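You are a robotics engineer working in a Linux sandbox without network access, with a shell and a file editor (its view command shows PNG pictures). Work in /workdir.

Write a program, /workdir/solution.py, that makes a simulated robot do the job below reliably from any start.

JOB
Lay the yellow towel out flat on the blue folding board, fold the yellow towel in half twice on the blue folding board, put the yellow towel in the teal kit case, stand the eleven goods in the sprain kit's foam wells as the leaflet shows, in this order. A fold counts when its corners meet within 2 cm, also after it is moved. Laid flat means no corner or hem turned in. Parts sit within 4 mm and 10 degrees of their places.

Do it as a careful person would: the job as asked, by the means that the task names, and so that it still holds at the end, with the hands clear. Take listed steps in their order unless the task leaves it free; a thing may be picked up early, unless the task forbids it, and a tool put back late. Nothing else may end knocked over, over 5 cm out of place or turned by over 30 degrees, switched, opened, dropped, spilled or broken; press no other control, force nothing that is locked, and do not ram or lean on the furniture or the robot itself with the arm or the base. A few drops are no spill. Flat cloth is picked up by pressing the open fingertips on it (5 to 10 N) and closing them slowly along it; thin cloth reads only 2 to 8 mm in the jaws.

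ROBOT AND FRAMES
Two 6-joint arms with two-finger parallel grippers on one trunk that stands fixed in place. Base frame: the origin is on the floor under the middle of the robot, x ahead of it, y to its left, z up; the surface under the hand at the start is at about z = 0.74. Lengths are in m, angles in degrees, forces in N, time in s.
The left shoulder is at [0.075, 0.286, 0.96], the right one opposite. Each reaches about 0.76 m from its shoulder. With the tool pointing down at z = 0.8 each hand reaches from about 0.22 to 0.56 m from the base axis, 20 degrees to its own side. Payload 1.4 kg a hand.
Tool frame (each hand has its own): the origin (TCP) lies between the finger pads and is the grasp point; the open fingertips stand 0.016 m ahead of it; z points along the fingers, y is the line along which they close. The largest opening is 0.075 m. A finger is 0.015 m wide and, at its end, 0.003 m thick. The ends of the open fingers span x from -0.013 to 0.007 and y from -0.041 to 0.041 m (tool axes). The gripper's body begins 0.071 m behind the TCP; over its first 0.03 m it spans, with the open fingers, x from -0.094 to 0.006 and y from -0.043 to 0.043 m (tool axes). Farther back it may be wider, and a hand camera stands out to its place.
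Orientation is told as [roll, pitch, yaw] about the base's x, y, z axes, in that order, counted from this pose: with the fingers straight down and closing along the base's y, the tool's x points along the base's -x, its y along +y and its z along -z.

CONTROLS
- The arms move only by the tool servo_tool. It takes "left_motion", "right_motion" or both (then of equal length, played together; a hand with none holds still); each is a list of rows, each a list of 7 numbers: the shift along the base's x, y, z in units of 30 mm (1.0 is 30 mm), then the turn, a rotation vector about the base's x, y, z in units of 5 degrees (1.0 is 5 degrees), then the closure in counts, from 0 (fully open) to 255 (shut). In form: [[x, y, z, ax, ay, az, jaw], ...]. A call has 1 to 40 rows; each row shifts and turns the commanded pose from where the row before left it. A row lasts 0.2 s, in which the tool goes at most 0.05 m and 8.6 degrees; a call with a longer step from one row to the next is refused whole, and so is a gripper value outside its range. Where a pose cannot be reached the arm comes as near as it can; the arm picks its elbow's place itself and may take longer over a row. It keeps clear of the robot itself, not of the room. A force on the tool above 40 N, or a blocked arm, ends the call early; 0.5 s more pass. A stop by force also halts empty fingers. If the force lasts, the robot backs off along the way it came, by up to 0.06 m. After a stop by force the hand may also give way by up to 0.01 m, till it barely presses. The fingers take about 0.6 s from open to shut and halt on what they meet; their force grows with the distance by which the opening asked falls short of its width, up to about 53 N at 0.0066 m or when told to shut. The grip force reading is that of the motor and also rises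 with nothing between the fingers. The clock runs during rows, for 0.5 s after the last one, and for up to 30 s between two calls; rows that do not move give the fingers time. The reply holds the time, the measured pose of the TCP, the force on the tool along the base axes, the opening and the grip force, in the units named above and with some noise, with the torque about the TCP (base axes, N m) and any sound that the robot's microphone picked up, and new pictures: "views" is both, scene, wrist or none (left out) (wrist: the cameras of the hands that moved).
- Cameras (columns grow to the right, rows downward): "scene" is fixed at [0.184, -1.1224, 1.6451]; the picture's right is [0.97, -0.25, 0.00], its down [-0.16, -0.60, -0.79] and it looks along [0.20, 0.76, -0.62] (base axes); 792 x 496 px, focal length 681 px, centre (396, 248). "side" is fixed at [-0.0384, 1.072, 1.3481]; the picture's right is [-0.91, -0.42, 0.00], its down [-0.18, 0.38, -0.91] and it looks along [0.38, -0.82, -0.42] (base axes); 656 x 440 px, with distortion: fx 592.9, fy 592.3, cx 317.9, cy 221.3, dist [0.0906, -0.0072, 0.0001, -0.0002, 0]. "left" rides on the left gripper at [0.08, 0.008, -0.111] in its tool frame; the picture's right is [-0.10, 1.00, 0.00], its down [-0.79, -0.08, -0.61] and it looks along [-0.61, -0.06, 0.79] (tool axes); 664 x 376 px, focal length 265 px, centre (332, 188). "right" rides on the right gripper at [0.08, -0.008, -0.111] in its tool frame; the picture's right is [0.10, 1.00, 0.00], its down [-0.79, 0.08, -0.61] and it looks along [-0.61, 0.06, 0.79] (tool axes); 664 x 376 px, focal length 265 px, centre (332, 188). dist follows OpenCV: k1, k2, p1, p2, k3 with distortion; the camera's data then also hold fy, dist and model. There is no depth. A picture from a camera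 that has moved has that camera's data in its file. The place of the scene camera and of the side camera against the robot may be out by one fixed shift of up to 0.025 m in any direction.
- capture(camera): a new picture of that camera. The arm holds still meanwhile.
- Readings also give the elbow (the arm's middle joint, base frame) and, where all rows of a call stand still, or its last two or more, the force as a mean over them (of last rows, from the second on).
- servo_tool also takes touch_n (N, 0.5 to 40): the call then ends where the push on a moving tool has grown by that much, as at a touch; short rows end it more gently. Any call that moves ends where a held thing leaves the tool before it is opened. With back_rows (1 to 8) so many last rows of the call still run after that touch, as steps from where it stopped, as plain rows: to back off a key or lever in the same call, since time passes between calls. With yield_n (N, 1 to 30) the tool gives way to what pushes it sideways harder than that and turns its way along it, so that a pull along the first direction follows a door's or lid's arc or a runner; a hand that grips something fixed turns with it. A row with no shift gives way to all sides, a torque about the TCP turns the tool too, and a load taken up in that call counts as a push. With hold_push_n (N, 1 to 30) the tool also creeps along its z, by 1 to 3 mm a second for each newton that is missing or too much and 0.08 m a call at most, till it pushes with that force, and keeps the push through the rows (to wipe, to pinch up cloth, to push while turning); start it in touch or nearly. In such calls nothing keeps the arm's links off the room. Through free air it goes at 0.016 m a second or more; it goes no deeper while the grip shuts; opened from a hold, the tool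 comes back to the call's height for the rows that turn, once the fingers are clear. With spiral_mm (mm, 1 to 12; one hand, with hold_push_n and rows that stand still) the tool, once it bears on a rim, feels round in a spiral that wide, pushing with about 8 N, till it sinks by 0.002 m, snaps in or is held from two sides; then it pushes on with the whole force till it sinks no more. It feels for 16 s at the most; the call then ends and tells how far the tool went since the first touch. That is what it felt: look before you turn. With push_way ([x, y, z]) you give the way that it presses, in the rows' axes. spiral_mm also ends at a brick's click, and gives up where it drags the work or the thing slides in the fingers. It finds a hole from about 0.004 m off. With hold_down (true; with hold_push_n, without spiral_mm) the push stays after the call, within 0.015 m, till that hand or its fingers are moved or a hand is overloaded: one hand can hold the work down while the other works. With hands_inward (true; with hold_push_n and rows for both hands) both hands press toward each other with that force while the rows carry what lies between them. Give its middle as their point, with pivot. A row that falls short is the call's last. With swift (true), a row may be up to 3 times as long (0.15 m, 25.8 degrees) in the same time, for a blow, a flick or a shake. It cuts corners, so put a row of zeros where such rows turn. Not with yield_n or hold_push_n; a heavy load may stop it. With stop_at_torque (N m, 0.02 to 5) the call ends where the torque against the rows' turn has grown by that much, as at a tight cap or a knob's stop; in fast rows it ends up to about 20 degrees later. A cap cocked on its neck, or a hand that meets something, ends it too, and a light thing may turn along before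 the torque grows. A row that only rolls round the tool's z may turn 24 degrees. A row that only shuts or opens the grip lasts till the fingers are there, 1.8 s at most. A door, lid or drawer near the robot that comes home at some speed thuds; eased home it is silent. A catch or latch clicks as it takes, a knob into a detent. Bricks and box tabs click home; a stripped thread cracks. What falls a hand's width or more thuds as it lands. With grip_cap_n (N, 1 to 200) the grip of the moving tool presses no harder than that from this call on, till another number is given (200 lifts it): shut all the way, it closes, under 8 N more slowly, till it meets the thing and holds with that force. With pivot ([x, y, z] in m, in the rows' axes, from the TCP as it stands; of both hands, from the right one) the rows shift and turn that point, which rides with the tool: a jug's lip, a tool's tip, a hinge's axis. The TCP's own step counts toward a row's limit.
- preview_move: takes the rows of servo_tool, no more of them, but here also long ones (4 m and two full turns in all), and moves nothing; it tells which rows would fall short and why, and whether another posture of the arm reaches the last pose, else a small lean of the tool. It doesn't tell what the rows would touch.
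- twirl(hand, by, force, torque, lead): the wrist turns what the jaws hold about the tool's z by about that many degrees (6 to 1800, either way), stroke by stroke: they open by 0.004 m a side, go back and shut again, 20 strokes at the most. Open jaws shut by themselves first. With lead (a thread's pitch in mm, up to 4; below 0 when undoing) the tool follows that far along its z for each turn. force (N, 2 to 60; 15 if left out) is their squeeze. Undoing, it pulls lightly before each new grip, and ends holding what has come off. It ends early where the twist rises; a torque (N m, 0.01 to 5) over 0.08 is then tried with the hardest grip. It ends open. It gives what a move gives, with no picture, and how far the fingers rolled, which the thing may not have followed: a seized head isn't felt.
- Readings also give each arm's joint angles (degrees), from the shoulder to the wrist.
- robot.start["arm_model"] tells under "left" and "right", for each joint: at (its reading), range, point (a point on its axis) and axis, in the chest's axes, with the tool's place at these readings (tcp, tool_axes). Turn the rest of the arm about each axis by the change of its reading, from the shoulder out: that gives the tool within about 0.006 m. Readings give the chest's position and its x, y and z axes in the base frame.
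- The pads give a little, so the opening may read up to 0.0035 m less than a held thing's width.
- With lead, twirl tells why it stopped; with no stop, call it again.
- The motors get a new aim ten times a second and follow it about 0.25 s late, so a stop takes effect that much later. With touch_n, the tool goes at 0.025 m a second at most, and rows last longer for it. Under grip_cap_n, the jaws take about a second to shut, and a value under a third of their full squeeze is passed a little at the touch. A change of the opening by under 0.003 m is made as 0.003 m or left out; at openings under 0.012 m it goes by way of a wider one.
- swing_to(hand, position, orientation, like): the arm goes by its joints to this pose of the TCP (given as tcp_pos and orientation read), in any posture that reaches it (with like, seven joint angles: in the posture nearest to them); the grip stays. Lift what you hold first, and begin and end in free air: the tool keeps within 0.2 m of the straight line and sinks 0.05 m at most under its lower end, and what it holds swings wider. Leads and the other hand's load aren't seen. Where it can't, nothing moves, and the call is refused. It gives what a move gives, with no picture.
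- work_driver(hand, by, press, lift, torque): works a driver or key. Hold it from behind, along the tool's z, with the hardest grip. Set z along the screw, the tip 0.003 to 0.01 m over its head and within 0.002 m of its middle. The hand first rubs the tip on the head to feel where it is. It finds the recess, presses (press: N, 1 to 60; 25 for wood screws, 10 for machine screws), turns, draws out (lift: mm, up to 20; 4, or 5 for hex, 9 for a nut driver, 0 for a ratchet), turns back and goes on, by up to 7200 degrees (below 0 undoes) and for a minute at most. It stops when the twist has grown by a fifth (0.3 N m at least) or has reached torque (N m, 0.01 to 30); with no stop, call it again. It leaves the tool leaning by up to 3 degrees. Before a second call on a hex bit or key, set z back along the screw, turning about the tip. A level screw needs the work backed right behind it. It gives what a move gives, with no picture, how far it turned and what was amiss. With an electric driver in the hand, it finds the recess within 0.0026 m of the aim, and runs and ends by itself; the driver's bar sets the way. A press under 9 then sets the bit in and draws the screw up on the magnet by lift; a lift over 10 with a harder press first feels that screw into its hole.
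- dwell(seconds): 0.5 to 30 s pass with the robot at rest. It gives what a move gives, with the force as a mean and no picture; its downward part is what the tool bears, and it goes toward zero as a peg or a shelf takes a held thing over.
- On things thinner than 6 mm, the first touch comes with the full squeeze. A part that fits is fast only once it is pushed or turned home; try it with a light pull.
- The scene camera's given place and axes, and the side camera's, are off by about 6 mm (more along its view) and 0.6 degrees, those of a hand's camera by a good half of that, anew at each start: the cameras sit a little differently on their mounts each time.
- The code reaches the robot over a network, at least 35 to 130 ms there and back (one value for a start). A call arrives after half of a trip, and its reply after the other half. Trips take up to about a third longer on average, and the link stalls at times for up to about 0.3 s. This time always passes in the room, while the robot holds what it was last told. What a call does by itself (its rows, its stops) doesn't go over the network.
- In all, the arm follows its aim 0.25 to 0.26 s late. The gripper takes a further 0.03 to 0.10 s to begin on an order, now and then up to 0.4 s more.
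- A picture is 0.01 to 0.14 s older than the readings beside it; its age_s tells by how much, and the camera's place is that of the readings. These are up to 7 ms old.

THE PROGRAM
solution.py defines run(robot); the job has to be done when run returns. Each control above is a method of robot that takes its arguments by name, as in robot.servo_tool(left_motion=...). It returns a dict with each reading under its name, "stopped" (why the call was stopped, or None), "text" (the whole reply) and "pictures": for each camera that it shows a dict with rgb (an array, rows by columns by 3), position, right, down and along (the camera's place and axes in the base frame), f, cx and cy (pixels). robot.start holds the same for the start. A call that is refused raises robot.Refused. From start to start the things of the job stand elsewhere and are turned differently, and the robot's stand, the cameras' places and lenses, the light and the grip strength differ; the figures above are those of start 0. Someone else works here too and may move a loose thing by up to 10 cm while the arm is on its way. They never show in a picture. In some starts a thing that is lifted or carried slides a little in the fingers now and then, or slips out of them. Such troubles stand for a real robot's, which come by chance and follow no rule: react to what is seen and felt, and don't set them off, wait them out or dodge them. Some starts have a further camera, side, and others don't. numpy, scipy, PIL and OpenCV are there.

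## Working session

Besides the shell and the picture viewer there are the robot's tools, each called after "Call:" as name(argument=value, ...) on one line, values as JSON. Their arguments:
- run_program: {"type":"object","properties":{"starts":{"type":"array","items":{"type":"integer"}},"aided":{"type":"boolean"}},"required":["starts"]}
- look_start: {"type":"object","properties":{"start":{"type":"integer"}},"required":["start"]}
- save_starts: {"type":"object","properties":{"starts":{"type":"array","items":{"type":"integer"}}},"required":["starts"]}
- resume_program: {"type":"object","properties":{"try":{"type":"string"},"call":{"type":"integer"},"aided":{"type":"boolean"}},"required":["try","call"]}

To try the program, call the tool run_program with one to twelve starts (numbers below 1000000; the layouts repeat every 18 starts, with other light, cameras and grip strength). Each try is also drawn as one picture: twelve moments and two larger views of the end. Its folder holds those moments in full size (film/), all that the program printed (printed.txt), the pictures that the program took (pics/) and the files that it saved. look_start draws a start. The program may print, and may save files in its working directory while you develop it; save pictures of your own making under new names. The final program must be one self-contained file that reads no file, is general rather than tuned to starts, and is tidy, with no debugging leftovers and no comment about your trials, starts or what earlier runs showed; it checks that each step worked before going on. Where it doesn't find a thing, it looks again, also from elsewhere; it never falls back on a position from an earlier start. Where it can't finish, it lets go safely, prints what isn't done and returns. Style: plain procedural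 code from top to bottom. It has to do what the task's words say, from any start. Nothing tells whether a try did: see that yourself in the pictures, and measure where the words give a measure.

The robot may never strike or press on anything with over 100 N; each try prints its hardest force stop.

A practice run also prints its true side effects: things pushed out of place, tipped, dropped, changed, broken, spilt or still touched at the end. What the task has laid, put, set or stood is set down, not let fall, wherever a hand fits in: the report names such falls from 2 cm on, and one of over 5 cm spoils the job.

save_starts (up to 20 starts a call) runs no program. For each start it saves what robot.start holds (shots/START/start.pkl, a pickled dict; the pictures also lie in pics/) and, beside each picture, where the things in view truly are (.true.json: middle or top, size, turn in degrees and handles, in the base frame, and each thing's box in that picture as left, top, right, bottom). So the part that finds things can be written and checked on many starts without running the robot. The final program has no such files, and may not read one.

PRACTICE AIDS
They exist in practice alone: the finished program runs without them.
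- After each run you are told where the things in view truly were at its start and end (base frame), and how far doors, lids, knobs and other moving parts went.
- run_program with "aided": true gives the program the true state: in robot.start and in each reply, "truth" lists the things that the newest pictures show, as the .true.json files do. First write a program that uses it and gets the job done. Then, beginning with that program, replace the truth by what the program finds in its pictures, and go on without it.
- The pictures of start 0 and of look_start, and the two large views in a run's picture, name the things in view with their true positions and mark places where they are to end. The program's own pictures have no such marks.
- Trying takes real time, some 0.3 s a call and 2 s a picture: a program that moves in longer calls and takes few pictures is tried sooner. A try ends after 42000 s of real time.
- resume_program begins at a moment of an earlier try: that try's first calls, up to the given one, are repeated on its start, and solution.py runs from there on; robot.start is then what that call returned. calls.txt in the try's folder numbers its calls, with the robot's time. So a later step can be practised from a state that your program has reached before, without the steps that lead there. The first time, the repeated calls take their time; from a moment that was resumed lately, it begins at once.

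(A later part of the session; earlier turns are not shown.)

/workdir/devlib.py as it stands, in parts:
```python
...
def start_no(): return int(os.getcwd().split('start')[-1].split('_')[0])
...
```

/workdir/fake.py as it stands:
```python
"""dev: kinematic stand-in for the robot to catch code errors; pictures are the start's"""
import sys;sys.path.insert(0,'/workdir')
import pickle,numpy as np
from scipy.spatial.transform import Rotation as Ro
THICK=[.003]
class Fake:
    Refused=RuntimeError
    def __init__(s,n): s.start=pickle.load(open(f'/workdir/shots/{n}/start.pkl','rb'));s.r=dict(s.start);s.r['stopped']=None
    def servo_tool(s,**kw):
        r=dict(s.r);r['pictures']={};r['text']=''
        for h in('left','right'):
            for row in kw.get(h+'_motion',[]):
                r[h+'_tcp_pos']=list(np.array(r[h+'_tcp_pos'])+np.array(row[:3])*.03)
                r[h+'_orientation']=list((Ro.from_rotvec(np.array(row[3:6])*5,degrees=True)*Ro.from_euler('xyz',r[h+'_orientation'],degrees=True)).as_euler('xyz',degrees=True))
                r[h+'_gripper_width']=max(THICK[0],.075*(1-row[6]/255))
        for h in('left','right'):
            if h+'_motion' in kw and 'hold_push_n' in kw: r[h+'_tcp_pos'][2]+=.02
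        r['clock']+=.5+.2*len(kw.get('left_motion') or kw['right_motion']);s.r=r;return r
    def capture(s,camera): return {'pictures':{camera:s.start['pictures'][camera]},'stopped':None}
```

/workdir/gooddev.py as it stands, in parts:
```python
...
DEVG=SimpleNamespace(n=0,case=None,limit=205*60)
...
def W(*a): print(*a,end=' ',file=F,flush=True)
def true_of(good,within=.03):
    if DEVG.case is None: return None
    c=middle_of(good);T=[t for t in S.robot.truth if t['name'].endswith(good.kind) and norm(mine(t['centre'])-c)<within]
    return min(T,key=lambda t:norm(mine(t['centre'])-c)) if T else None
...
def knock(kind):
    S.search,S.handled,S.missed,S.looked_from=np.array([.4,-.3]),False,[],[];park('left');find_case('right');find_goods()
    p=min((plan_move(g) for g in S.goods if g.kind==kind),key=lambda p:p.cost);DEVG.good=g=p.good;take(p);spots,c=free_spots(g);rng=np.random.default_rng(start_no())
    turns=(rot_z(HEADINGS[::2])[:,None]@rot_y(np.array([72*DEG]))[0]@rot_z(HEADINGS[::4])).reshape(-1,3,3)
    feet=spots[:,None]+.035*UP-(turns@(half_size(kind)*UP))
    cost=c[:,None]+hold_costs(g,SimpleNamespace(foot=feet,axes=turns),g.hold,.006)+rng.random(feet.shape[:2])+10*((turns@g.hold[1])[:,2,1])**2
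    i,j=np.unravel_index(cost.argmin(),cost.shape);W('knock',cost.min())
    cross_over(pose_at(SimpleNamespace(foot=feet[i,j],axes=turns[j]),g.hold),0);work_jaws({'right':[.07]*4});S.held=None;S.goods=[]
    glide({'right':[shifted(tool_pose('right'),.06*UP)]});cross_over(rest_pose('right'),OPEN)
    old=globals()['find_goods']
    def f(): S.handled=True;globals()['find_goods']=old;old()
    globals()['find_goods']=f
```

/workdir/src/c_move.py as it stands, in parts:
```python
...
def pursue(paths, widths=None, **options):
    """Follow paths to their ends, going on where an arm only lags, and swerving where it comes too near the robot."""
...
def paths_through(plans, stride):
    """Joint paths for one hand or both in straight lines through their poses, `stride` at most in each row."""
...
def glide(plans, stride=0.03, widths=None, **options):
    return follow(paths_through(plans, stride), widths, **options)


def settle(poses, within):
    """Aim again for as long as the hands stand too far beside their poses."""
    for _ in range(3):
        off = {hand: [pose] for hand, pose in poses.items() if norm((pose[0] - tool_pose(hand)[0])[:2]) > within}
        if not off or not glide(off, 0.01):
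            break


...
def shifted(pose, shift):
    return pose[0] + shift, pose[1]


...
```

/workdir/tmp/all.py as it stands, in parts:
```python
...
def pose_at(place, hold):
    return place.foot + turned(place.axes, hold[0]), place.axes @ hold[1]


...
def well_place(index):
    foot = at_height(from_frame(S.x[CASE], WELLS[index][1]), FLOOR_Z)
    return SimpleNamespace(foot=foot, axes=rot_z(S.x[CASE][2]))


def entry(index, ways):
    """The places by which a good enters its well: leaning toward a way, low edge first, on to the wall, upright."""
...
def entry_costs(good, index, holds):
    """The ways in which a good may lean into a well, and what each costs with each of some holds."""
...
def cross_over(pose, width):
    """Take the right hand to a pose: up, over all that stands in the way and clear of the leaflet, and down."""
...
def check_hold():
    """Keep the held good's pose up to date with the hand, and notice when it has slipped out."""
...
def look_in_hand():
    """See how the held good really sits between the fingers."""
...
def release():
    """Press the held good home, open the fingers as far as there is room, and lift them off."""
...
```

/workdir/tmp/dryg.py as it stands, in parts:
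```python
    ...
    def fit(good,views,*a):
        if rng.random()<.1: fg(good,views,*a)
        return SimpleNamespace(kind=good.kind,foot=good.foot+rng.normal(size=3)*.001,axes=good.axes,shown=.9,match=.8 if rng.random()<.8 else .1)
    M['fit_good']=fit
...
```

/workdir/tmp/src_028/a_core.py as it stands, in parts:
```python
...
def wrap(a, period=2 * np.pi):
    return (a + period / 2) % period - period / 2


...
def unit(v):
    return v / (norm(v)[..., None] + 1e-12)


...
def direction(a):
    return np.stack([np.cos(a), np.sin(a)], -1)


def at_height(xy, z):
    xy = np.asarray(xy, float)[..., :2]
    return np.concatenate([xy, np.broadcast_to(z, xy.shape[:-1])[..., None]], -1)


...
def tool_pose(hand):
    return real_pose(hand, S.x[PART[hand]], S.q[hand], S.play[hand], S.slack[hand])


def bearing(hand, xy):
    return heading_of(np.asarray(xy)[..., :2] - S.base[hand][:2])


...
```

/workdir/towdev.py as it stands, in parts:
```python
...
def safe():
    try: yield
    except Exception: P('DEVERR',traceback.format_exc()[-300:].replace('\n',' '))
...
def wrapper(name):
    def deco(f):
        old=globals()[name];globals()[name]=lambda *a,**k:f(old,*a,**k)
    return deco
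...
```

```bash
cd /workdir && cat src/e_towel.py
```

```text
# ------------------------------------------------------------------------------------ handling the towel

BESIDE, PINCHED, TOWEL_TIME = 0.017, 0.031, 2600

# How to pick the towel up as it lies: toward which end, how far within it, how widely, and at an edge or from above.
PICKS = {"heap": ((0, 0), 0.028, 0.037, 0), "bundle": ((0, -0.4), 0.012, 0.037, 1), "folded": ((0.3, 0.3), 0.04, 0.03, 0)}


def cloth_grip(hand, point, inward, width, depth, layers, turns=(-10, 10), heading=None, other=None):
    """How to pinch the cloth at some depth within a point; the outer finger dips beside an edge of so many layers."""
    dip = np.arcsin((0.001 + 0.0025 * layers) / width) if layers else 0.0
    turns, sides, tilts = combinations(np.linspace(*turns, 9) * DEG, [1, -1], np.arange(-40, 60, 2.5) * DEG)
    headings = inward + turns + sides * np.pi / 2
    axes = rot_z(headings) @ rot_x(-sides * dip) @ attitude(0, tilts)
    middles = at_height(point + depth * direction(inward + turns), BOARD_Z + 0.003 * max(layers, 1))
    cost = 2 * turns ** 2 + (tilts - 8 * DEG) ** 2 + (0 if heading is None else 0.2 * wrap(headings - heading) ** 2)
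    pose, cost = easiest(hand, middles, axes, cost, width, S.q[OTHER[hand]] if other is None else other)
    inner = np.sign(pose[1][:2, 1] @ direction(inward))
    return SimpleNamespace(pose=pose, cost=cost, width=width, layers=layers, pin=FINGERTIPS + [0, inner * width / 2, 0],
                           inward=at_height(inner * pose[1][:2, 1], 0.0))


def corner_grips(choices):
    """How to pinch corners, each chosen with one of its two hems and a heading for the hand."""
    grips = {}
    for hand in sorted(choices, reverse=True):
        corner, hem, heading = choices[hand]
        other = OTHER[hand]
        if other in choices:
            posture = joints_for(other, grips[other].pose if grips else rest_pose(other))
        else:
            posture = S.q[other]
        inward = heading_of(corner.hems[hem]) + (np.pi / 2, -np.pi / 2)[hem]
        grips[hand] = cloth_grip(hand, corner.point + BESIDE * corner.hems[hem], inward, 0.039, 0.0125, 1,
                                 ((-45, 10), (-10, 45))[hem], heading, posture)
        grips[hand].corner = corner.point
    return grips


def cost_of(grips):
    return sum(grip.cost for grip in grips.values())


def holds_cloth(hand):
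    return 0.001 < opening(hand) < 0.04


def hover(grips):
    for hand in sorted(grips):
        if not np.isfinite(cost_of(grips)) or not travel(hand, shifted(grips[hand].pose, 0.075 * UP), grips[hand].width):
            raise Missed("the cloth is out of reach")


def press_and_close(grips):
    """Press the open fingertips on the cloth and close them slowly; notes in each grip where it took hold.

    At an edge the hand moves inward as it closes, so that the inner finger pins the cloth where it lies.
    """
    glide({hand: [shifted(grip.pose, 0.035 * UP), shifted(grip.pose, 0.001 * UP)] for hand, grip in grips.items()},
          [0.025, 0.015], {hand: grip.width for hand, grip in grips.items()}, free=False)
    if "out of reach" in S.reply["text"]:
        raise Missed("the cloth is out of reach")
    bear_down(grips, 6)
    paths, widths, pushes = {}, {}, {}
    for hand, grip in grips.items():
        grip.spot = (tool_pose(hand)[0] + tool_pose(hand)[1] @ grip.pin)[:2]
        widths[hand] = np.linspace(opening(hand), 0, int(grip.width / 0.0048))
        slides = (opening(hand) - np.maximum(widths[hand] - 0.003, 0.0035 * grip.layers)) / 2 * (grip.layers > 0)
        paths[hand] = S.q[hand] + np.outer(slides, turns_for(hand, grip.inward))
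        pushes[hand] = 1.5 * grip.inward - 6 * UP
    if not follow(paths, widths, pushes=pushes, hold_push_n=7, push_way=[0, 0, -1]):
        work_jaws({hand: np.zeros(2) for hand in grips}, free=False)
    for hand, grip in grips.items():
        grip.shut, grip.tip, grip.heading = tool_pose(hand), tip_of(hand), heading_now(hand)


def pinch(grips):
    """Take hold of the cloth and lift it a little; a hand that closes on nothing tries again farther in."""
    if not np.isfinite(cost_of(grips)):
        raise Missed("the cloth is out of reach")
    empty = grips
    for _ in range(3):
        press_and_close(empty)
        empty = {hand: grip for hand, grip in empty.items() if not holds_cloth(hand)}
        for grip in empty.values():
            grip.pose = shifted(grip.pose, 0.007 * grip.inward)
        if not empty:
            break
    else:
        raise Missed("the fingers closed on nothing")
    lifts = {}
    for hand, grip in grips.items():
        slack = 0.004 * unit(tip_of(OTHER[hand]) - tip_of(hand)) * (S.jaw[OTHER[hand]] == 0)
        lifts[hand] = [shifted(grip.shut, slack + at_height(0.6 * (grip.spot - grip.tip[:2]), 0.035))]
    carry_cloth(lifts, 0.015)


def carry_cloth(plans, stride):
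    """Move the hands through their poses, making sure that they keep hold of the cloth."""
    done = pursue(paths_through(plans, stride))
    if not all(holds_cloth(hand) for hand in plans):
        raise Missed("the towel slipped")
    if not done:
        raise Missed("the arm was stopped")


def pinch_corners(choices):
    """Pinch corners after a close look at them; gives the grips."""
    hover(corner_grips(choices))
    seen = {hand: corner_in(look(hand), choice[0]) for hand, choice in choices.items()}
    if any(seen[hand] is None and choices[hand][0].clean for hand in choices):
        raise Missed("the corner is not where it was")
    for hand, (corner, *_) in choices.items():
        if seen[hand]:
            corner.point, corner.hems = seen[hand].point, (seen[hand] if seen[hand].clean else corner).hems
    grips = corner_grips(choices)
    pinch(grips)
    return grips


def lead(ways, stride=0.03):
    """Lead the fingertips of one hand or both, with the cloth, through stops; gives their last poses."""
    plans = {}
    for hand, stops in ways.items():
        plans[hand], costs = zip(*[pose_for_tip(hand, *stop) for stop in stops])
        if not np.isfinite(costs).all():
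            raise Missed("the towel's way is out of reach")
    carry_cloth(plans, stride)
    return {hand: poses[-1] for hand, poses in plans.items()}


def let_go(hands, sweep=(0, 0)):
    """Open the fingers and draw them off the cloth, sweeping its hem outward."""
    away = at_height(sweep, 0.0)
    steps = np.array([(0, 0, 0.008), (0.05, 0.001, 0.016), (0.12, 0.002, 0.024), (0.2, 0.004, 0.032),
                      (0.3, 0.006, 0.04), (0.5, 0.006, 0.04), (0.75, 0.007, 0.04), (0.95, 0.012, 0.04),
                      (1, 0.028, 0.04), (0.9, 0.05, 0.04), (0.7, 0.075, 0.04), (0.6, 0.09, 0.04)])
    paths = {hand: [joints_for(hand, shifted(tool_pose(hand), share * away + (z + slant * width / 2) * UP))
                    for share, z, width in steps]
             for hand in hands for slant in [max(abs(np.sin(roll_now(hand))) - 0.1, 0)]}
    pursue(paths, {hand: np.clip(opening(hand), 0.004, 0.03) + steps[:, 2] for hand in hands})


def give_up_grips():
    """Set down on the board whatever the hands still hold of the towel."""
    tips = {hand: tip_of(hand) for hand in HANDS if S.jaw[hand] == 0 and holds_cloth(hand)}
    if not tips:
        return
    middle, plans = np.mean(list(tips.values()), 0), {}
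    room = BOARD_HALF - (0.1 if middle[2] > BOARD_Z + 0.06 else 0.02)
    shift = np.clip(middle[:2], S.x[BOARD][:2] - room, S.x[BOARD][:2] + room) - middle[:2]
    for hand, tip in tips.items():
        stops = [pose_for_tip(hand, at_height(tip[:2] + shift, z), heading_now(hand)) for z in (tip[2], BOARD_Z + 0.025)]
        plans[hand] = [pose if np.isfinite(cost) else tool_pose(hand) for pose, cost in stops]
    glide(plans, 0.025)
    let_go(tips)


def lay_out(ends, headings, way, length, drag, low=0.022, tilt=10 * DEG):
    """Let the cloth hang from the hands, then draw it along `way` over the board till they are at their ends."""
    ways = {}
    for hand, end in ends.items():
        stops = [(length + drag - 0.04, length + 0.03), (length + drag, length + 0.03),
                 (length + drag - 0.025, length), (0.045, low + 0.025), (0, low)]
        ways[hand] = [(at_height(end - back * direction(way), BOARD_Z + z), headings[hand], 0,
                       tilt if hand == "right" else 10 * DEG) for back, z in stops]
        first = 0.75 * tip_of(hand) + 0.25 * ways[hand][0][0]
        ways[hand].insert(0, (at_height(first, BOARD_Z + 0.55 * length), heading_now(hand)))
    return lead(ways, [0.03, 0.035, 0.015, 0.015, 0.025, 0.02])


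# --------------------------------------------------------------------------------- laying the towel flat

def on_board(points, margin):
    return outside_box(to_frame(S.x[BOARD], points), BOARD_HALF).max() < margin


def near_right(depth):
    """Where the near right corner of a towel of this depth lies best for both arms."""
    near, right = S.x[BOARD][:2] - BOARD_HALF
    return np.array([np.clip(0.266, near + 0.018, near + 2 * BOARD_HALF[0] - depth - 0.006),
                     np.clip(0.14, right + 0.02, right + 0.04)])


def lay_sheet(span, hem, headings):
    """Lay the towel, held beside the ends of a hem this long, from the near side of the board to the far side."""
    depth = TOWEL_SIDES[int(hem < TOWEL_SIDES.mean() - 0.004)]
    end = near_right(depth) + [depth - PINCHED, (TOWEL_SIDES.sum() - depth - span) / 2 + 0.01]
    settle(lay_out({"right": end, "left": end + [0, span - 0.006]}, headings, 0, depth - PINCHED, 0.04), 0.004)
    let_go(HANDS, (0.03, 0))


def pick_up(shape):
    """Pinch the towel with the left hand: a little way along a hem from a corner, or at the very end of a bundle."""
    middle, (toward, inset, width, layers) = shape.outline.mean(0), PICKS[S.lies]
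    away, turn = shape.outline - middle, 30 if layers else 80
    scores = norm(away) + 0.02 * unit(away) @ direction(2.4 * S.picks) + away @ toward
    start = outermost(shape, scores)
    spots = [point + inset * unit(middle - point) for point in [start.point, *shape.outline[np.argsort(-scores)[::10]]]]
    if S.lies == "folded" or S.lies == "heap" and start.clean:
        spots[:0] = [start.point + 0.07 * start.hems[i] + (inset - 0.004) * start.hems[1 - i]
                     for i in np.roll((0, 1), S.picks)]
    S.lies, S.picks = "heap", S.picks + 1
    for spot in spots + [middle]:
        local = to_frame(S.x[CASE], spot)
        if outside_box(local, CASE_HALF) > 0.035 or outside_box(local - BAY_MIDDLE, BAY_HALF) < -0.035:
            grips = {"left": cloth_grip("left", spot, heading_of(middle - spot), width, 0, layers, (-turn, turn), 0)}
            if np.isfinite(cost_of(grips)):
                hover(grips)
                seen = towel_shape(shape.views + [look("left")])
                if seen is None or seen.spread < 0.75 * shape.spread:
                    raise Missed("the towel has been moved")
                return pinch(grips)
    raise Missed("the towel is out of reach")


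def draw_tail():
    """Draw the towel out over the board with the left hand so that a corner trails; gives a choice for pinching that."""
    line, length, height = near_right(0.2) + [0.085, 0.035], 0.335, 0.385
    for _ in range(2):
        park("right")
        lay_out({"left": line + [0, length]}, {"left": 0}, np.pi / 2, height, 0.06)
        held = tip_of("left")[:2]
        shape = survey_towel("right", patch(line + [0, 0.04], 0.1), wanted=lambda points: points[:, 1] < line[1] + 0.14)
        tail = outermost(shape, norm(shape.outline - held))
        length = norm(tail.point - held) - 0.015
        height = length + 0.035
        if length < 0.235:
            S.lies = "bundle"
            raise Missed("the towel hangs too short")
        choice = min(({"right": (tail, hem, None)} for hem in (0, 1)), key=lambda each: cost_of(corner_grips(each)))
        if cost_of(corner_grips(choice)) < 3:
            break
    return choice


def unfurl(shape):
    """Get from a heap to two neighbouring corners: the one that trails, and the one that hangs lowest beside it."""
    pick_up(shape)
    span = norm(pinch_corners(draw_tail())["right"].spot - tip_of("left")[:2])
    end = near_right(0.2) + [0.02, 0.025]
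    lay_out({"right": end, "left": end + [0, span - 0.004]}, {"right": 30 * DEG, "left": 0}, np.pi, 0.22, 0.05,
            0.016, 35 * DEG)
    let_go(["left"])
    shape = survey_towel("left", patch(end + [0.17, span / 2], 0.12), wanted=lambda points: points[:, 0] > end[0] + 0.1)
    apex = outermost(shape, shape.outline[:, 0])
    grip = pinch_corners({"left": (apex, 1, heading_of(apex.hems[1]) + np.pi)})["left"]
    span = np.clip(norm(grip.spot - tip_of("right")[:2]), *TOWEL_SIDES - 0.05)
    lay_sheet(span, span + 0.035, {"right": 10 * DEG, "left": 90 * DEG})


def hems_of(shape):
    """The pairs of corners with a hem between them, and their flaws; of a well spread towel also the rough sides."""
    corners = [corner for corner in corners_of(shape) if corner.clean]
    hems = [(a, b, 0) for a, b in zip(corners, corners[1:] + corners[:1])
            if TOWEL_SIDES[0] - 0.035 < norm(a.point - b.point) < TOWEL_SIDES[1] + 0.012 and bulge(shape, a, b) < 0.025]
    for i in range(4 * int(shape.spread > 0.7)):
        ends = [four_corners(shape)[j] for j in (i - 1, i)]
        side, flaws = ends[1].point - ends[0].point, bulge(shape, *ends) / 0.02 + sum(not end.clean for end in ends)
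        for end, along, hem in zip(ends, (unit(side), -unit(side)), (0, 1)):
            if not end.clean:
                end.point = end.point + along * np.clip(0.6 * (norm(side) - 0.23), 0, 0.035)
                end.hems[hem] = along
        if 0.19 < norm(side) < TOWEL_SIDES[1] + 0.02 and flaws < 4:
            hems.append((*ends, 2 + flaws))
    return hems


def best_hem(shape):
    """The hem that the hands can best take, as a choice of corner for each hand."""
    best, choice = np.inf, None
    for a, b, flaws in hems_of(shape):
        for pair in ({"left": (a, 0), "right": (b, 1)}, {"left": (b, 1), "right": (a, 0)}):
            way = heading_of(pair["left"][0].point - pair["right"][0].point)
            if abs(wrap(way - np.pi / 2)) < 105 * DEG:
                pair = {hand: (*pair[hand], way) for hand in HANDS}
                cost = cost_of(corner_grips(pair)) + wrap(way - np.pi / 2) ** 2 + flaws
                if cost < best:
                    best, choice = cost, pair
    return choice


def spread_out(shape):
    """Bring the towel nearer to lying flat: lay it anew by one of its hems if one shows, else unfurl it."""
    choice = best_hem(shape) if shape.spread > 0.6 and S.relaid < (5 if shape.spread > 0.93 else 3) else None
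    S.relaid = S.relaid + 1 if choice else 0
    if choice:
        left, right = map(pinch_corners(choice).get, HANDS)
        lay_sheet(norm(left.spot - right.spot), norm(left.corner - right.corner), dict.fromkeys(HANDS, np.pi / 2))
    else:
        unfurl(shape)
    return patch(near_right(0.285) + 0.14, 0.15)


def near_corners(corners):
    way = heading_of(corners[3].point - corners[0].point)
    return {"right": (corners[0], 1, way), "left": (corners[3], 0, way)}


def ready_to_fold(shape):
    """Whether the towel lies flat, on the board, and where the hands can fold it."""
    corners = four_corners(shape)
    points = np.array([corner.point for corner in corners])
    far_end = at_height(points[1] + [-PINCHED, BESIDE], BOARD_Z + 0.014)
    return (lies_flat(shape) and on_board(points, 0.007) and abs(heading_of(points[1] - points[0])) < 20 * DEG
            and cost_of(corner_grips(near_corners(corners))) < 3 and pose_for_tip("right", far_end, np.pi / 2)[1] < 2)


# ------------------------------------------------------------------------------------- folding the towel

def bow(grips, goals, layers, offsets, shares, heights):
    """Lead pinched corners along part of the bow over to their goals; gives the hands' last poses."""
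    way = heading_of(sum(goals[hand].point - grip.corner for hand, grip in grips.items()))
    starts = {hand: grip.spot for hand, grip in grips.items()}
    ends = {hand: from_frame(np.r_[goals[hand].point, way],
                             to_frame(np.r_[grip.corner, way], grip.spot) * [-1, 1] + offsets[hand])
            for hand, grip in grips.items()}
    if len(grips) == 2:
        excess = max(norm(ends["left"] - ends["right"]) - norm(starts["left"] - starts["right"]) + 0.003, 0)
        for hand in HANDS:
            starts[hand] = starts[hand] - SIDE[hand] * 0.004 * direction(way + np.pi / 2)
            ends[hand] = ends[hand] - SIDE[hand] * excess / 2 * direction(way + np.pi / 2)
    high = np.mean([norm(ends[hand] - starts[hand]) for hand in grips]) / 2 + 0.007 * layers - 0.009
    ways = {}
    for hand, grip in grips.items():
        turn = np.clip(2 * wrap(way - np.pi / 2 - grip.heading, np.pi), -0.4, 0.4)
        ways[hand] = [(at_height(starts[hand] + share * (ends[hand] - starts[hand]),
                                 BOARD_Z + max(height * high, 0.016 + 0.009 * layers)), grip.heading + share * turn)
                      for share, height in zip(shares, heights)]
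    return lead(ways, 0.02)


def follow_goals(goals, way, layers, sideways):
    """Move goals to where the hands' cameras see those corners now: along the way, and some of them sideways too."""
    for hand, goal in goals.items():
        frame = np.r_[goal.point, way]
        shift = to_frame(frame, (corner_in(look(hand), goal, layers, 0.035) or goal).point) * [1, hand in sideways]
        goal.point = from_frame(frame, shift * (0.75 if norm(shift) < 0.008 else 1))


def flip(grips, goals, layers, offsets):
    """Carry the pinched corners over and lay them on their goals, each with an offset onward and to the left."""
    way = heading_of(sum(goals[hand].point - grip.corner for hand, grip in grips.items()))
    bow(grips, goals, layers, offsets, (0.15, 0.32, 0.52), (0.55, 0.85, 1))
    follow_goals(goals, way, layers, ["left"])
    poses = bow(grips, goals, layers, offsets, (0.7, 0.87, 0.96, 1), (0.88, 0.58, 0.36, 0))
    if layers > 1:
        follow_goals(goals, way, layers, [])
        poses = bow(grips, goals, layers, offsets, [1], [0])
    settle(poses, 0.002)
    carry_cloth({hand: [shifted(pose, -0.011 * UP)] for hand, pose in poses.items()}, 0.006)
    let_go(grips, (0.035 * layers - 0.005) * direction(way))


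def first_fold(shape):
    """Fold the near hem onto the far one, with a hand beside each corner."""
    corners = four_corners(shape)
    sides = sides_of(corners)
    S.size = TOWEL_SIDES if sides[0] + sides[2] < sides[1] + sides[3] else TOWEL_SIDES[::-1]
    flip(pinch_corners(near_corners(corners)), {"right": corners[1], "left": corners[2]}, 1,
         {"right": (-0.0135, 0.0125), "left": (0.001, 0.0115)})
    S.covered = {1: corners[1].point - [0.007, 0.004], 2: corners[2].point + [0.004, -0.001]}
    return patch(shape.outline.mean(0) + [0.07, 0], (0.08, 0.16))


def pinch_right_side(shape, beside, layers, width):
    """Pinch all layers on the right side, some way from the far corner; gives the towel's shape and the grip."""
    for close_look in (True, False):
        far = np.r_[outer_corner(shape, 1).point, long_way(shape)]
        local = to_frame(far, shape.outline)
        edge = from_frame(far, (local[np.abs(local[:, 1] - beside) < 0.012, 0].min(initial=0.02), beside))
        grip = cloth_grip("left", edge, far[2], width, width / 2 - 0.001 - 0.001 * layers, layers)
        if close_look:
            hover({"left": grip})
            before, shape = shape, towel_shape(shape.views + [look("left")], layers)
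            if shape is None or shape.spread < 0.8 * before.spread:
                raise Missed("the towel has been moved")
    grip.corner = far[:2]
    pinch({"left": grip})
    if opening("left") < 0.0058:
        carry_cloth({"left": [shifted(grip.shut, at_height(grip.spot - grip.tip[:2], 0.008))]}, 0.015)
        let_go(["left"], -0.06 * grip.inward)
        raise Missed("the fingers did not take all layers")
    return shape, grip


def second_fold(shape):
    """Fold the strip's right end onto its left end."""
    shape, grip = pinch_right_side(shape, 0.052, 2, 0.052)
    goal = outer_corner(shape, 2)
    flip({"left": grip}, {"left": goal}, 2, {"left": (-0.0075, -0.0035)})
    S.covered = {2: from_frame(np.r_[goal.point, goal.axis], (-0.002, -0.008))}
    return patch(shape.outline.mean(0) + [0, 0.07], 0.085)


def put_in_case(shape):
    """Take the folded towel by the middle of its crease and draw it over the rim into the case's bay."""
    find_case("right")
    park("right")
    shape, grip = pinch_right_side(shape, S.size[0] / 4, 4, 0.058)
    lying = np.r_[shape.outline.mean(0), long_way(shape) - np.pi / 2]
    spot = to_frame(lying, grip.spot) - [0, 0.012]
    for stops in ([(0.2, 0.045)], [(0.13, 0.06), (0.07, 0.055), (0.02, 0.04), (0, 0.028)]):
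        look("scene")
        bay = np.r_[from_frame(S.x[CASE], BAY_MIDDLE), S.x[CASE][2]]
        lead({"left": [(at_height(from_frame(bay, spot + [0, back]), BOARD_Z + z), grip.heading + bay[2] - lying[2])
                       for back, z in stops]}, 0.017)
    let_go(["left"], -0.015 * direction(bay[2] + np.pi / 2))
    return patch(bay[:2], 0.1)


def has_reached(stage, shape):
    """Whether the towel lies flat (0), folded once (1), folded twice (2), or so folded in the case (3)."""
    if stage < 1:
        return stage < 0 or ready_to_fold(shape)
    layers, corners, gap = ((2, (2, 1), 0.019), (4, [2], 0.018), (4, [2], 0.016))[stage - 1]
    in_bay = outside_box(to_frame(S.x[CASE], shape.outline) - BAY_MIDDLE, BAY_HALF).max() < 0.003
    return (folded_as(shape, S.size / [2, layers / 2], 0.022) and not rumpled(shape, layers)
            and (in_bay if stage == 3 else on_board(shape.outline, 0.015))
            and all(corner_gap(shape, index, layers) < gap + S.leeway for index in corners))


def pack_towel():
    """Look at the towel and take the next step with it, starting over where a step has gone wrong."""
    S.picks, S.relaid, S.lies, S.covered, S.leeway = 1, 0, "heap", {}, 0.0
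    stages, layers, points, begun = [-1], 1, patch(near_right(0.285) + 0.14, 0.15), S.reply["clock"]
    while S.reply["clock"] - begun < TOWEL_TIME:
        park("right")
        shape = survey_towel("left", points, layers)
        hoped = [stages[-1] + 1] + [stages[-1]] * (len(set(stages[-3:])) > 1) + [-1]
        stage = next(each for each in hoped if has_reached(each, shape))
        if stage == 3:
            return
        if stage < 0 and layers > 1:
            S.lies, S.leeway = "folded", S.leeway + 0.0007
        stages.append(stage)
        S.covered = {}
        try:
            points = (spread_out, first_fold, second_fold, put_in_case)[stage + 1](shape)
            layers = (1, 2, 4, 4)[stage + 1]
        except Missed:
            give_up_grips()
            points, layers = patch(shape.outline.mean(0), 0.14), (1, 1, 2, 4)[stage + 1]
    raise Stuck("the towel does not come to lie neatly")
```

```bash
cd /workdir && cat > exp29.py <<'EOF'
# run 029: goods only; shove variants, repeated insertions, forced mis-seated box
VAR={'A':(1.2,.6),'B':(2.0,.6),'C':(2.8,1.2)}
EXP=SimpleNamespace(k=start_no(),var='A',shove=None,forced=start_no()%2,rng=np.random.default_rng(start_no()),rows=[])
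DEVG.limit=75*60
@wrapper('pack_towel')
def _(old): pass
@wrapper('give_under')
def _(old,hand,push):
    d=unit(push*[1,1,0]);r=at_height(direction(bearing(hand,tool_pose(hand)[0])),0.)
    EXP.shove=.007*d-.002*r if EXP.var=='D' else old(hand,VAR[EXP.var][0]*d-VAR[EXP.var][1]*UP)
    return EXP.shove
def one_try(old,index,way):
    good=S.held;EXP.k+=1;EXP.var='ABCD'[EXP.k%4];c0=DEVG.case;r=old(index,way)
    with safe():
        t=true_of(good);rel=wrap(way+S.x[CASE][2]-bearing('right',good.foot))/DEG
        z=t and (t['centre'][2]-FLOOR_Z-GOODS[good.kind][1]/2)*1000
        W('<%s%+d %s z%s>'%(EXP.var,rel,'Y' if r else 'N',t and '%.0f'%z))
        EXP.rows.append(dict(index=index,kind=good.kind,var=EXP.var,rel=rel,way=way,ok=r,z=z,t=t,shove=EXP.shove,case=(c0,DEVG.case),g=DEVG.n,call=S.robot.n,foot=good.foot-well_place(index).foot,hold=good.hold,tool=tool_pose('right')))
        pickle.dump(EXP.rows,open('tries.pkl','wb'))
    return r
@wrapper('slide_in')
def _(old,index,way):
    good=S.held
    if good.kind=='box' and EXP.forced:
        EXP.forced=0;off=[(.007,0),(-.007,0),(0,.005),(.011,0),(-.011,0),(0,-.005)][start_no()//2%6];W('FORCE',off)
        w=well_place(index);p=SimpleNamespace(foot=at_height(w.foot+w.axes@[*off,0],FOAM_Z+.008),axes=w.axes)
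        glide({'right':[pose_at(p,good.hold)]},.006);settle({'right':pose_at(p,good.hold)},.002)
        p.foot=p.foot-.008*UP;glide({'right':[pose_at(p,good.hold)]},.005,free=False);release()
        vars(good).update(vars(well_place(index)),well=index);S.filled.add(index);raise Forced
    r=one_try(old,index,way)
    if index in EXP.__dict__.setdefault('done',set()) or not r: return r
    EXP.done.add(index)
    for rep in range({'roll':3,'box':3,'vial':int(index==8)}.get(good.kind,0)):
        pursue(paths_through({'right':[shifted(tool_pose('right'),(FOAM_Z+.012-good.foot[2])*UP)]},.006),free=False);check_hold()
        ways,costs=entry_costs(good,index,(good.hold[0][None],good.hold[1][None]));costs=costs[:,0]+EXP.rng.random(len(ways))*.6
        if np.isfinite(costs).any(): way=ways[costs.argmin()]
        cross_over(pose_at(entry(index,way)[0],good.hold),0);look_in_hand()
        r=one_try(old,index,way)
    return r
class Forced(Exception): pass
@wrapper('seat')
def _(old,index):
    try: return old(index)
    except Forced: pass
EOF
cat > solution.py <<'EOF'
import sys,os;sys.path.insert(0,'/workdir')
for f in ('lib','devlib','towdev','gooddev','exp29'): exec(open('/workdir/%s.py'%f).read())
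job=run
def run(robot):
    try: job(Rec(robot));P('\nDONE')
    except Exception: P(traceback.format_exc()[-500:])
EOF
sed -i 's/shown=.9,match=/shown=.9,explained=100+rng.normal()*3,match=/' tmp/dryg.py
sed -i 's/S.search,S.handled,S.missed,S.looked_from=np.array(\[.4,-.3\]),False,\[\],\[\];/S.search,S.handled,S.missed,S.failed,S.looked_from=np.array([.4,-.3]),False,[],[],[];/' gooddev.py
time python3 tmp/dryg.py 3 4
```

```text
11 ? |11 ? OUT[-9,2,0] <D+126 N zNone> MISSED(a good does not go into its well) |11 ? 
4rol t-22 c0.7 g85 #278 see ? w42 |11 ? |11 ? in <A+127 Y zNone> =>  ok  ? t514 r0 
5rol t-19 c0.6 g89 #293 see [-21,5,0]0/0 w42 |10 ? |11 ? |11NOFIT ? OUT[-7,7,-2] <B+85 N zNone> |11 ? |11 ? OUT[-16,-1,-13] <C+130 N zNone> |11 ? |11 ? OUT[-5,-3,0] <D+176 N zNone> |11 ? |11 ? OUT[-1,7,-1] <A+40 N zNone> |11 ? |11 ? OUT[-6,5,-3] <B+85 N zNone> MISSED(a good does not go into its well) |10 ? 
5rol t-19 c0.6 g103 #340 see ? w42 |11 ? |11 ? OUT[-3,-14,-12] <C-137 N zNone> |11 ? |11 ? OUT[-7,-1,0] <D+130 N zNone> |11 ? |11 ? in <A+176 Y zNone> |10 ? |11 ? OUT[-11,1,-6] <B+130 N zNone> |11 ? |10 ? OUT[-15,-2,-10] <C+130 N zNone> |11 ? |11 ? OUT[-7,0,0] <D+130 N zNone> |10 ? |11 ? |11 ? OUT[-3,-6,-5] <A-138 N zNone> |11 ? |11 ? OUT[-11,0,-6] <B+130 N zNone> MISSED(a good does not go into its well) |11 ? 
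5rol t-19 c0.6 g123 #405 NEW123 bandage [443,-289] ? m0.80 NEW123 jar [293,-378] ? m0.80 NEW123 can [343,-290] ? m0.80 NEW123 roll [335,-146] [-10,4,0]0/0 m0.80 NEW123 vial [376,-381] ? m0.80 NEW123 vial [504,-265] ? m0.80 NEW123 vial [539,-309] ? m0.80 see ? w42 |11 ? |11 ? OUT[-11,10,-6] <C+84 N zNone> |11 ? |11 ? OUT[-1,6,-1] <D+40 N zNone> |10 ? |11 ? |11 ? in <A-138 Y zNone> =>  ok  ? t762 r0 
6box t-22 c0.6 g132 #437 see [-21,5,0]0/0 w22 |11 ? FORCE (-0.007, 0) =>  ok  ? t782 r0 
7via t-14 c0.3 g135 #450 NEW135 bandage [424,-350] ? m0.80 NEW135 bandage [462,-363] ? m0.80 NEW135 jar [291,-379] ? m0.80 NEW135 can [343,-293] ? m0.80 NEW135 roll [450,-287] [-27,-12,0]0/0 m0.80 NEW135 box [424,-217] ? m0.80 NEW135 vial [375,-380] ? m0.80 NEW135 vial [502,-265] ? m0.80 see [-21,5,0]0/0 w16 |11 ? |11 ? OUT[-10,2,-5] <B+139 N zNone> |11 ? |11 ? OUT[-13,-9,-12] <C-174 N zNone> |11 ? |11 ? OUT[1,-6,2] <D-129 N zNone> |11 ? |11 ? in <A+94 Y zNone> =>  ok  ? t844 r0 
8via t-12 c0.2 g145 #484 see [-21,5,0]0/0 w16 |10 ? |10 ? |11 ? |10 ? OUT[-8,0,-6] <B+142 N zNone> |11 ? |11 ? OUT[-12,-11,-13] <C-171 N zNone> |11 ? |11 ? in <D-81 Y zNone> |11 ? |11 ? in <A+143 Y zNone> =>  ok  ? t923 r0 
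9via t-14 c0.2 g157 #528 see [-21,5,0]0/0 w16 |11 ? |11 ? OUT[0,-10,-4] <B-131 N zNone> |11 ? |11 ? OUT[-12,-10,-12] <C-177 N zNone> |11 ? |11 ? in <D+136 Y zNone> =>  ok  ? t974 r0 
10via t-17 c0.5 g165 #556 see [-21,5,0]0/0 w16 |11 ? |10 ? in <A-128 Y zNone> =>  ok  ? t998 r0 => ban ok +1 ? t1005 r0 => rol ok +1 ? t1007 r0 => rol ok +1 ? t1008 r0 => via ok +1 ? t1010 r0 => via ok +1 ? t1012 r0 
DONE
 44.202733755111694
,5,-1] <D+105 N zNone> MISSED(a good does not go into its well) |11 ? 
6box t-22 c0.6 g291 #979 see ? w22 |10 ? |11 ? |11 ? OUT[4,-5,-1] <A-73 N zNone> MISSED(a good does not go into its well) |10 ? NEW296 bandage [325,-298] [-11,18,0]0/0 m0.80 NEW296 can [368,-462] ? m0.80 NEW296 box [237,-342] [-13,16,0]0/0 m0.80 
6box t-22 c0.6 g297 #1002 see ? w22 |11 ? |11 ? OUT[7,6,1] <B+15 N zNone> MISSED(a good does not go into its well) |11 ? NEW301 bandage [247,-359] ? m0.80 NEW301 can [366,-463] ? m0.80 NEW301 roll [305,-330] ? m0.80 NEW301 roll [329,-309] ? m0.80 NEW301 box [232,-333] ? m0.80 
6box t-22 c0.6 g302 #1020 see ? w22 |11 ? |10 ? OUT[-9,9,-5] <C+104 N zNone> MISSED(a good does not go into its well) |11 ? 
6box t-22 c0.6 g307 #1038 see ? w22 |11 ? |11 ? OUT[-7,-6,-1] <D-163 N zNone> MISSED(a good does not go into its well) |11 ? 
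6box t-22 c0.6 g312 #1056 see ? w22 |10 ? |11 ? |11NOFIT ? in <A-73 Y zNone> =>  ok  ? t1834 r0 
7via t-14 c0.3 g317 #1076 NEW317 bandage [243,-355] ? m0.80 NEW317 bandage [323,-296] [-13,20,0]0/0 m0.80 NEW317 box [218,-341] ? m0.80 NEW317 box [249,-311] ? m0.80 see [-11,21,0]0/0 w16 |11 ? |11 ? OUT[-10,-1,-8] <B+156 N zNone> |11 ? |11 ? OUT[-14,-7,-12] <C-158 N zNone> |11 ? |11 ? OUT[-1,-8,0] <D-112 N zNone> |11NOFIT ? |11 ? in <A-67 Y zNone> =>  ok  ? t1894 r0 
8via t-12 c0.2 g327 #1109 NEW327 bandage [245,-355] ? m0.80 NEW327 bandage [325,-294] [-11,22,0]0/0 m0.80 NEW327 can [365,-456] ? m0.80 NEW327 box [220,-344] ? m0.80 NEW327 box [247,-313] ? m0.80 NEW327 vial [333,-408] [-15,19,0]0/0 m0.80 see [-11,21,0]0/0 w16 |11 ? |11 ? OUT[-10,-6,-6] <B-154 N zNone> |11 ? |11 ? OUT[-13,-2,-12] <C+160 N zNone> |10 ? |10 ? |10 ? |11 ? |10 ? OUT[0,-8,-1] <D-108 N zNone> MISSED(a good does not go into its well) |11 ? 
8via t-12 c0.2 g339 #1154 see ? w16 |11 ? |11 ? in <A-64 Y zNone> |11 ? |10 ? OUT[-11,-2,-8] <B+160 N zNone> |11 ? |11 ? OUT[-15,-2,-10] <C+160 N zNone> |11 ? |11 ? OUT[-7,-4,1] <D-154 N zNone> |11 ? |11 ? in <A-63 Y zNone> =>  ok  ? t2066 r1 
9via t-32 c1.0 g351 #1193 see [-11,21,0]0/0 w16 |11 ? |11 ? OUT[-2,-6,-5] <B-114 N zNone> |11 ? |11 ? OUT[-13,-9,-12] <C-159 N zNone> |11 ? |11 ? OUT[-8,1,2] <D+154 N zNone> |11 ? |11 ? in <A+109 Y zNone> =>  ok  ? t2131 r1 
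10via t-35 c1.3 g361 #1226 see [-11,21,0]0/0 w16 |11 ? |11 ? OUT[-3,-8,-4] <B-109 N zNone> |10 ? |10NOFIT ? |11 ? |11 ? OUT[-12,-7,-11] <C-155 N zNone> |10 ? |11 ? |11 ? in <D-65 Y zNone> =>  ok  ? t2214 r1 => via ok +1 ? t2221 r1 => rol ok +1 ? t2224 r1 
DONE
 72.41424131393433
real	1m57.593s
user	1m56.186s
sys	0m1.330s
```

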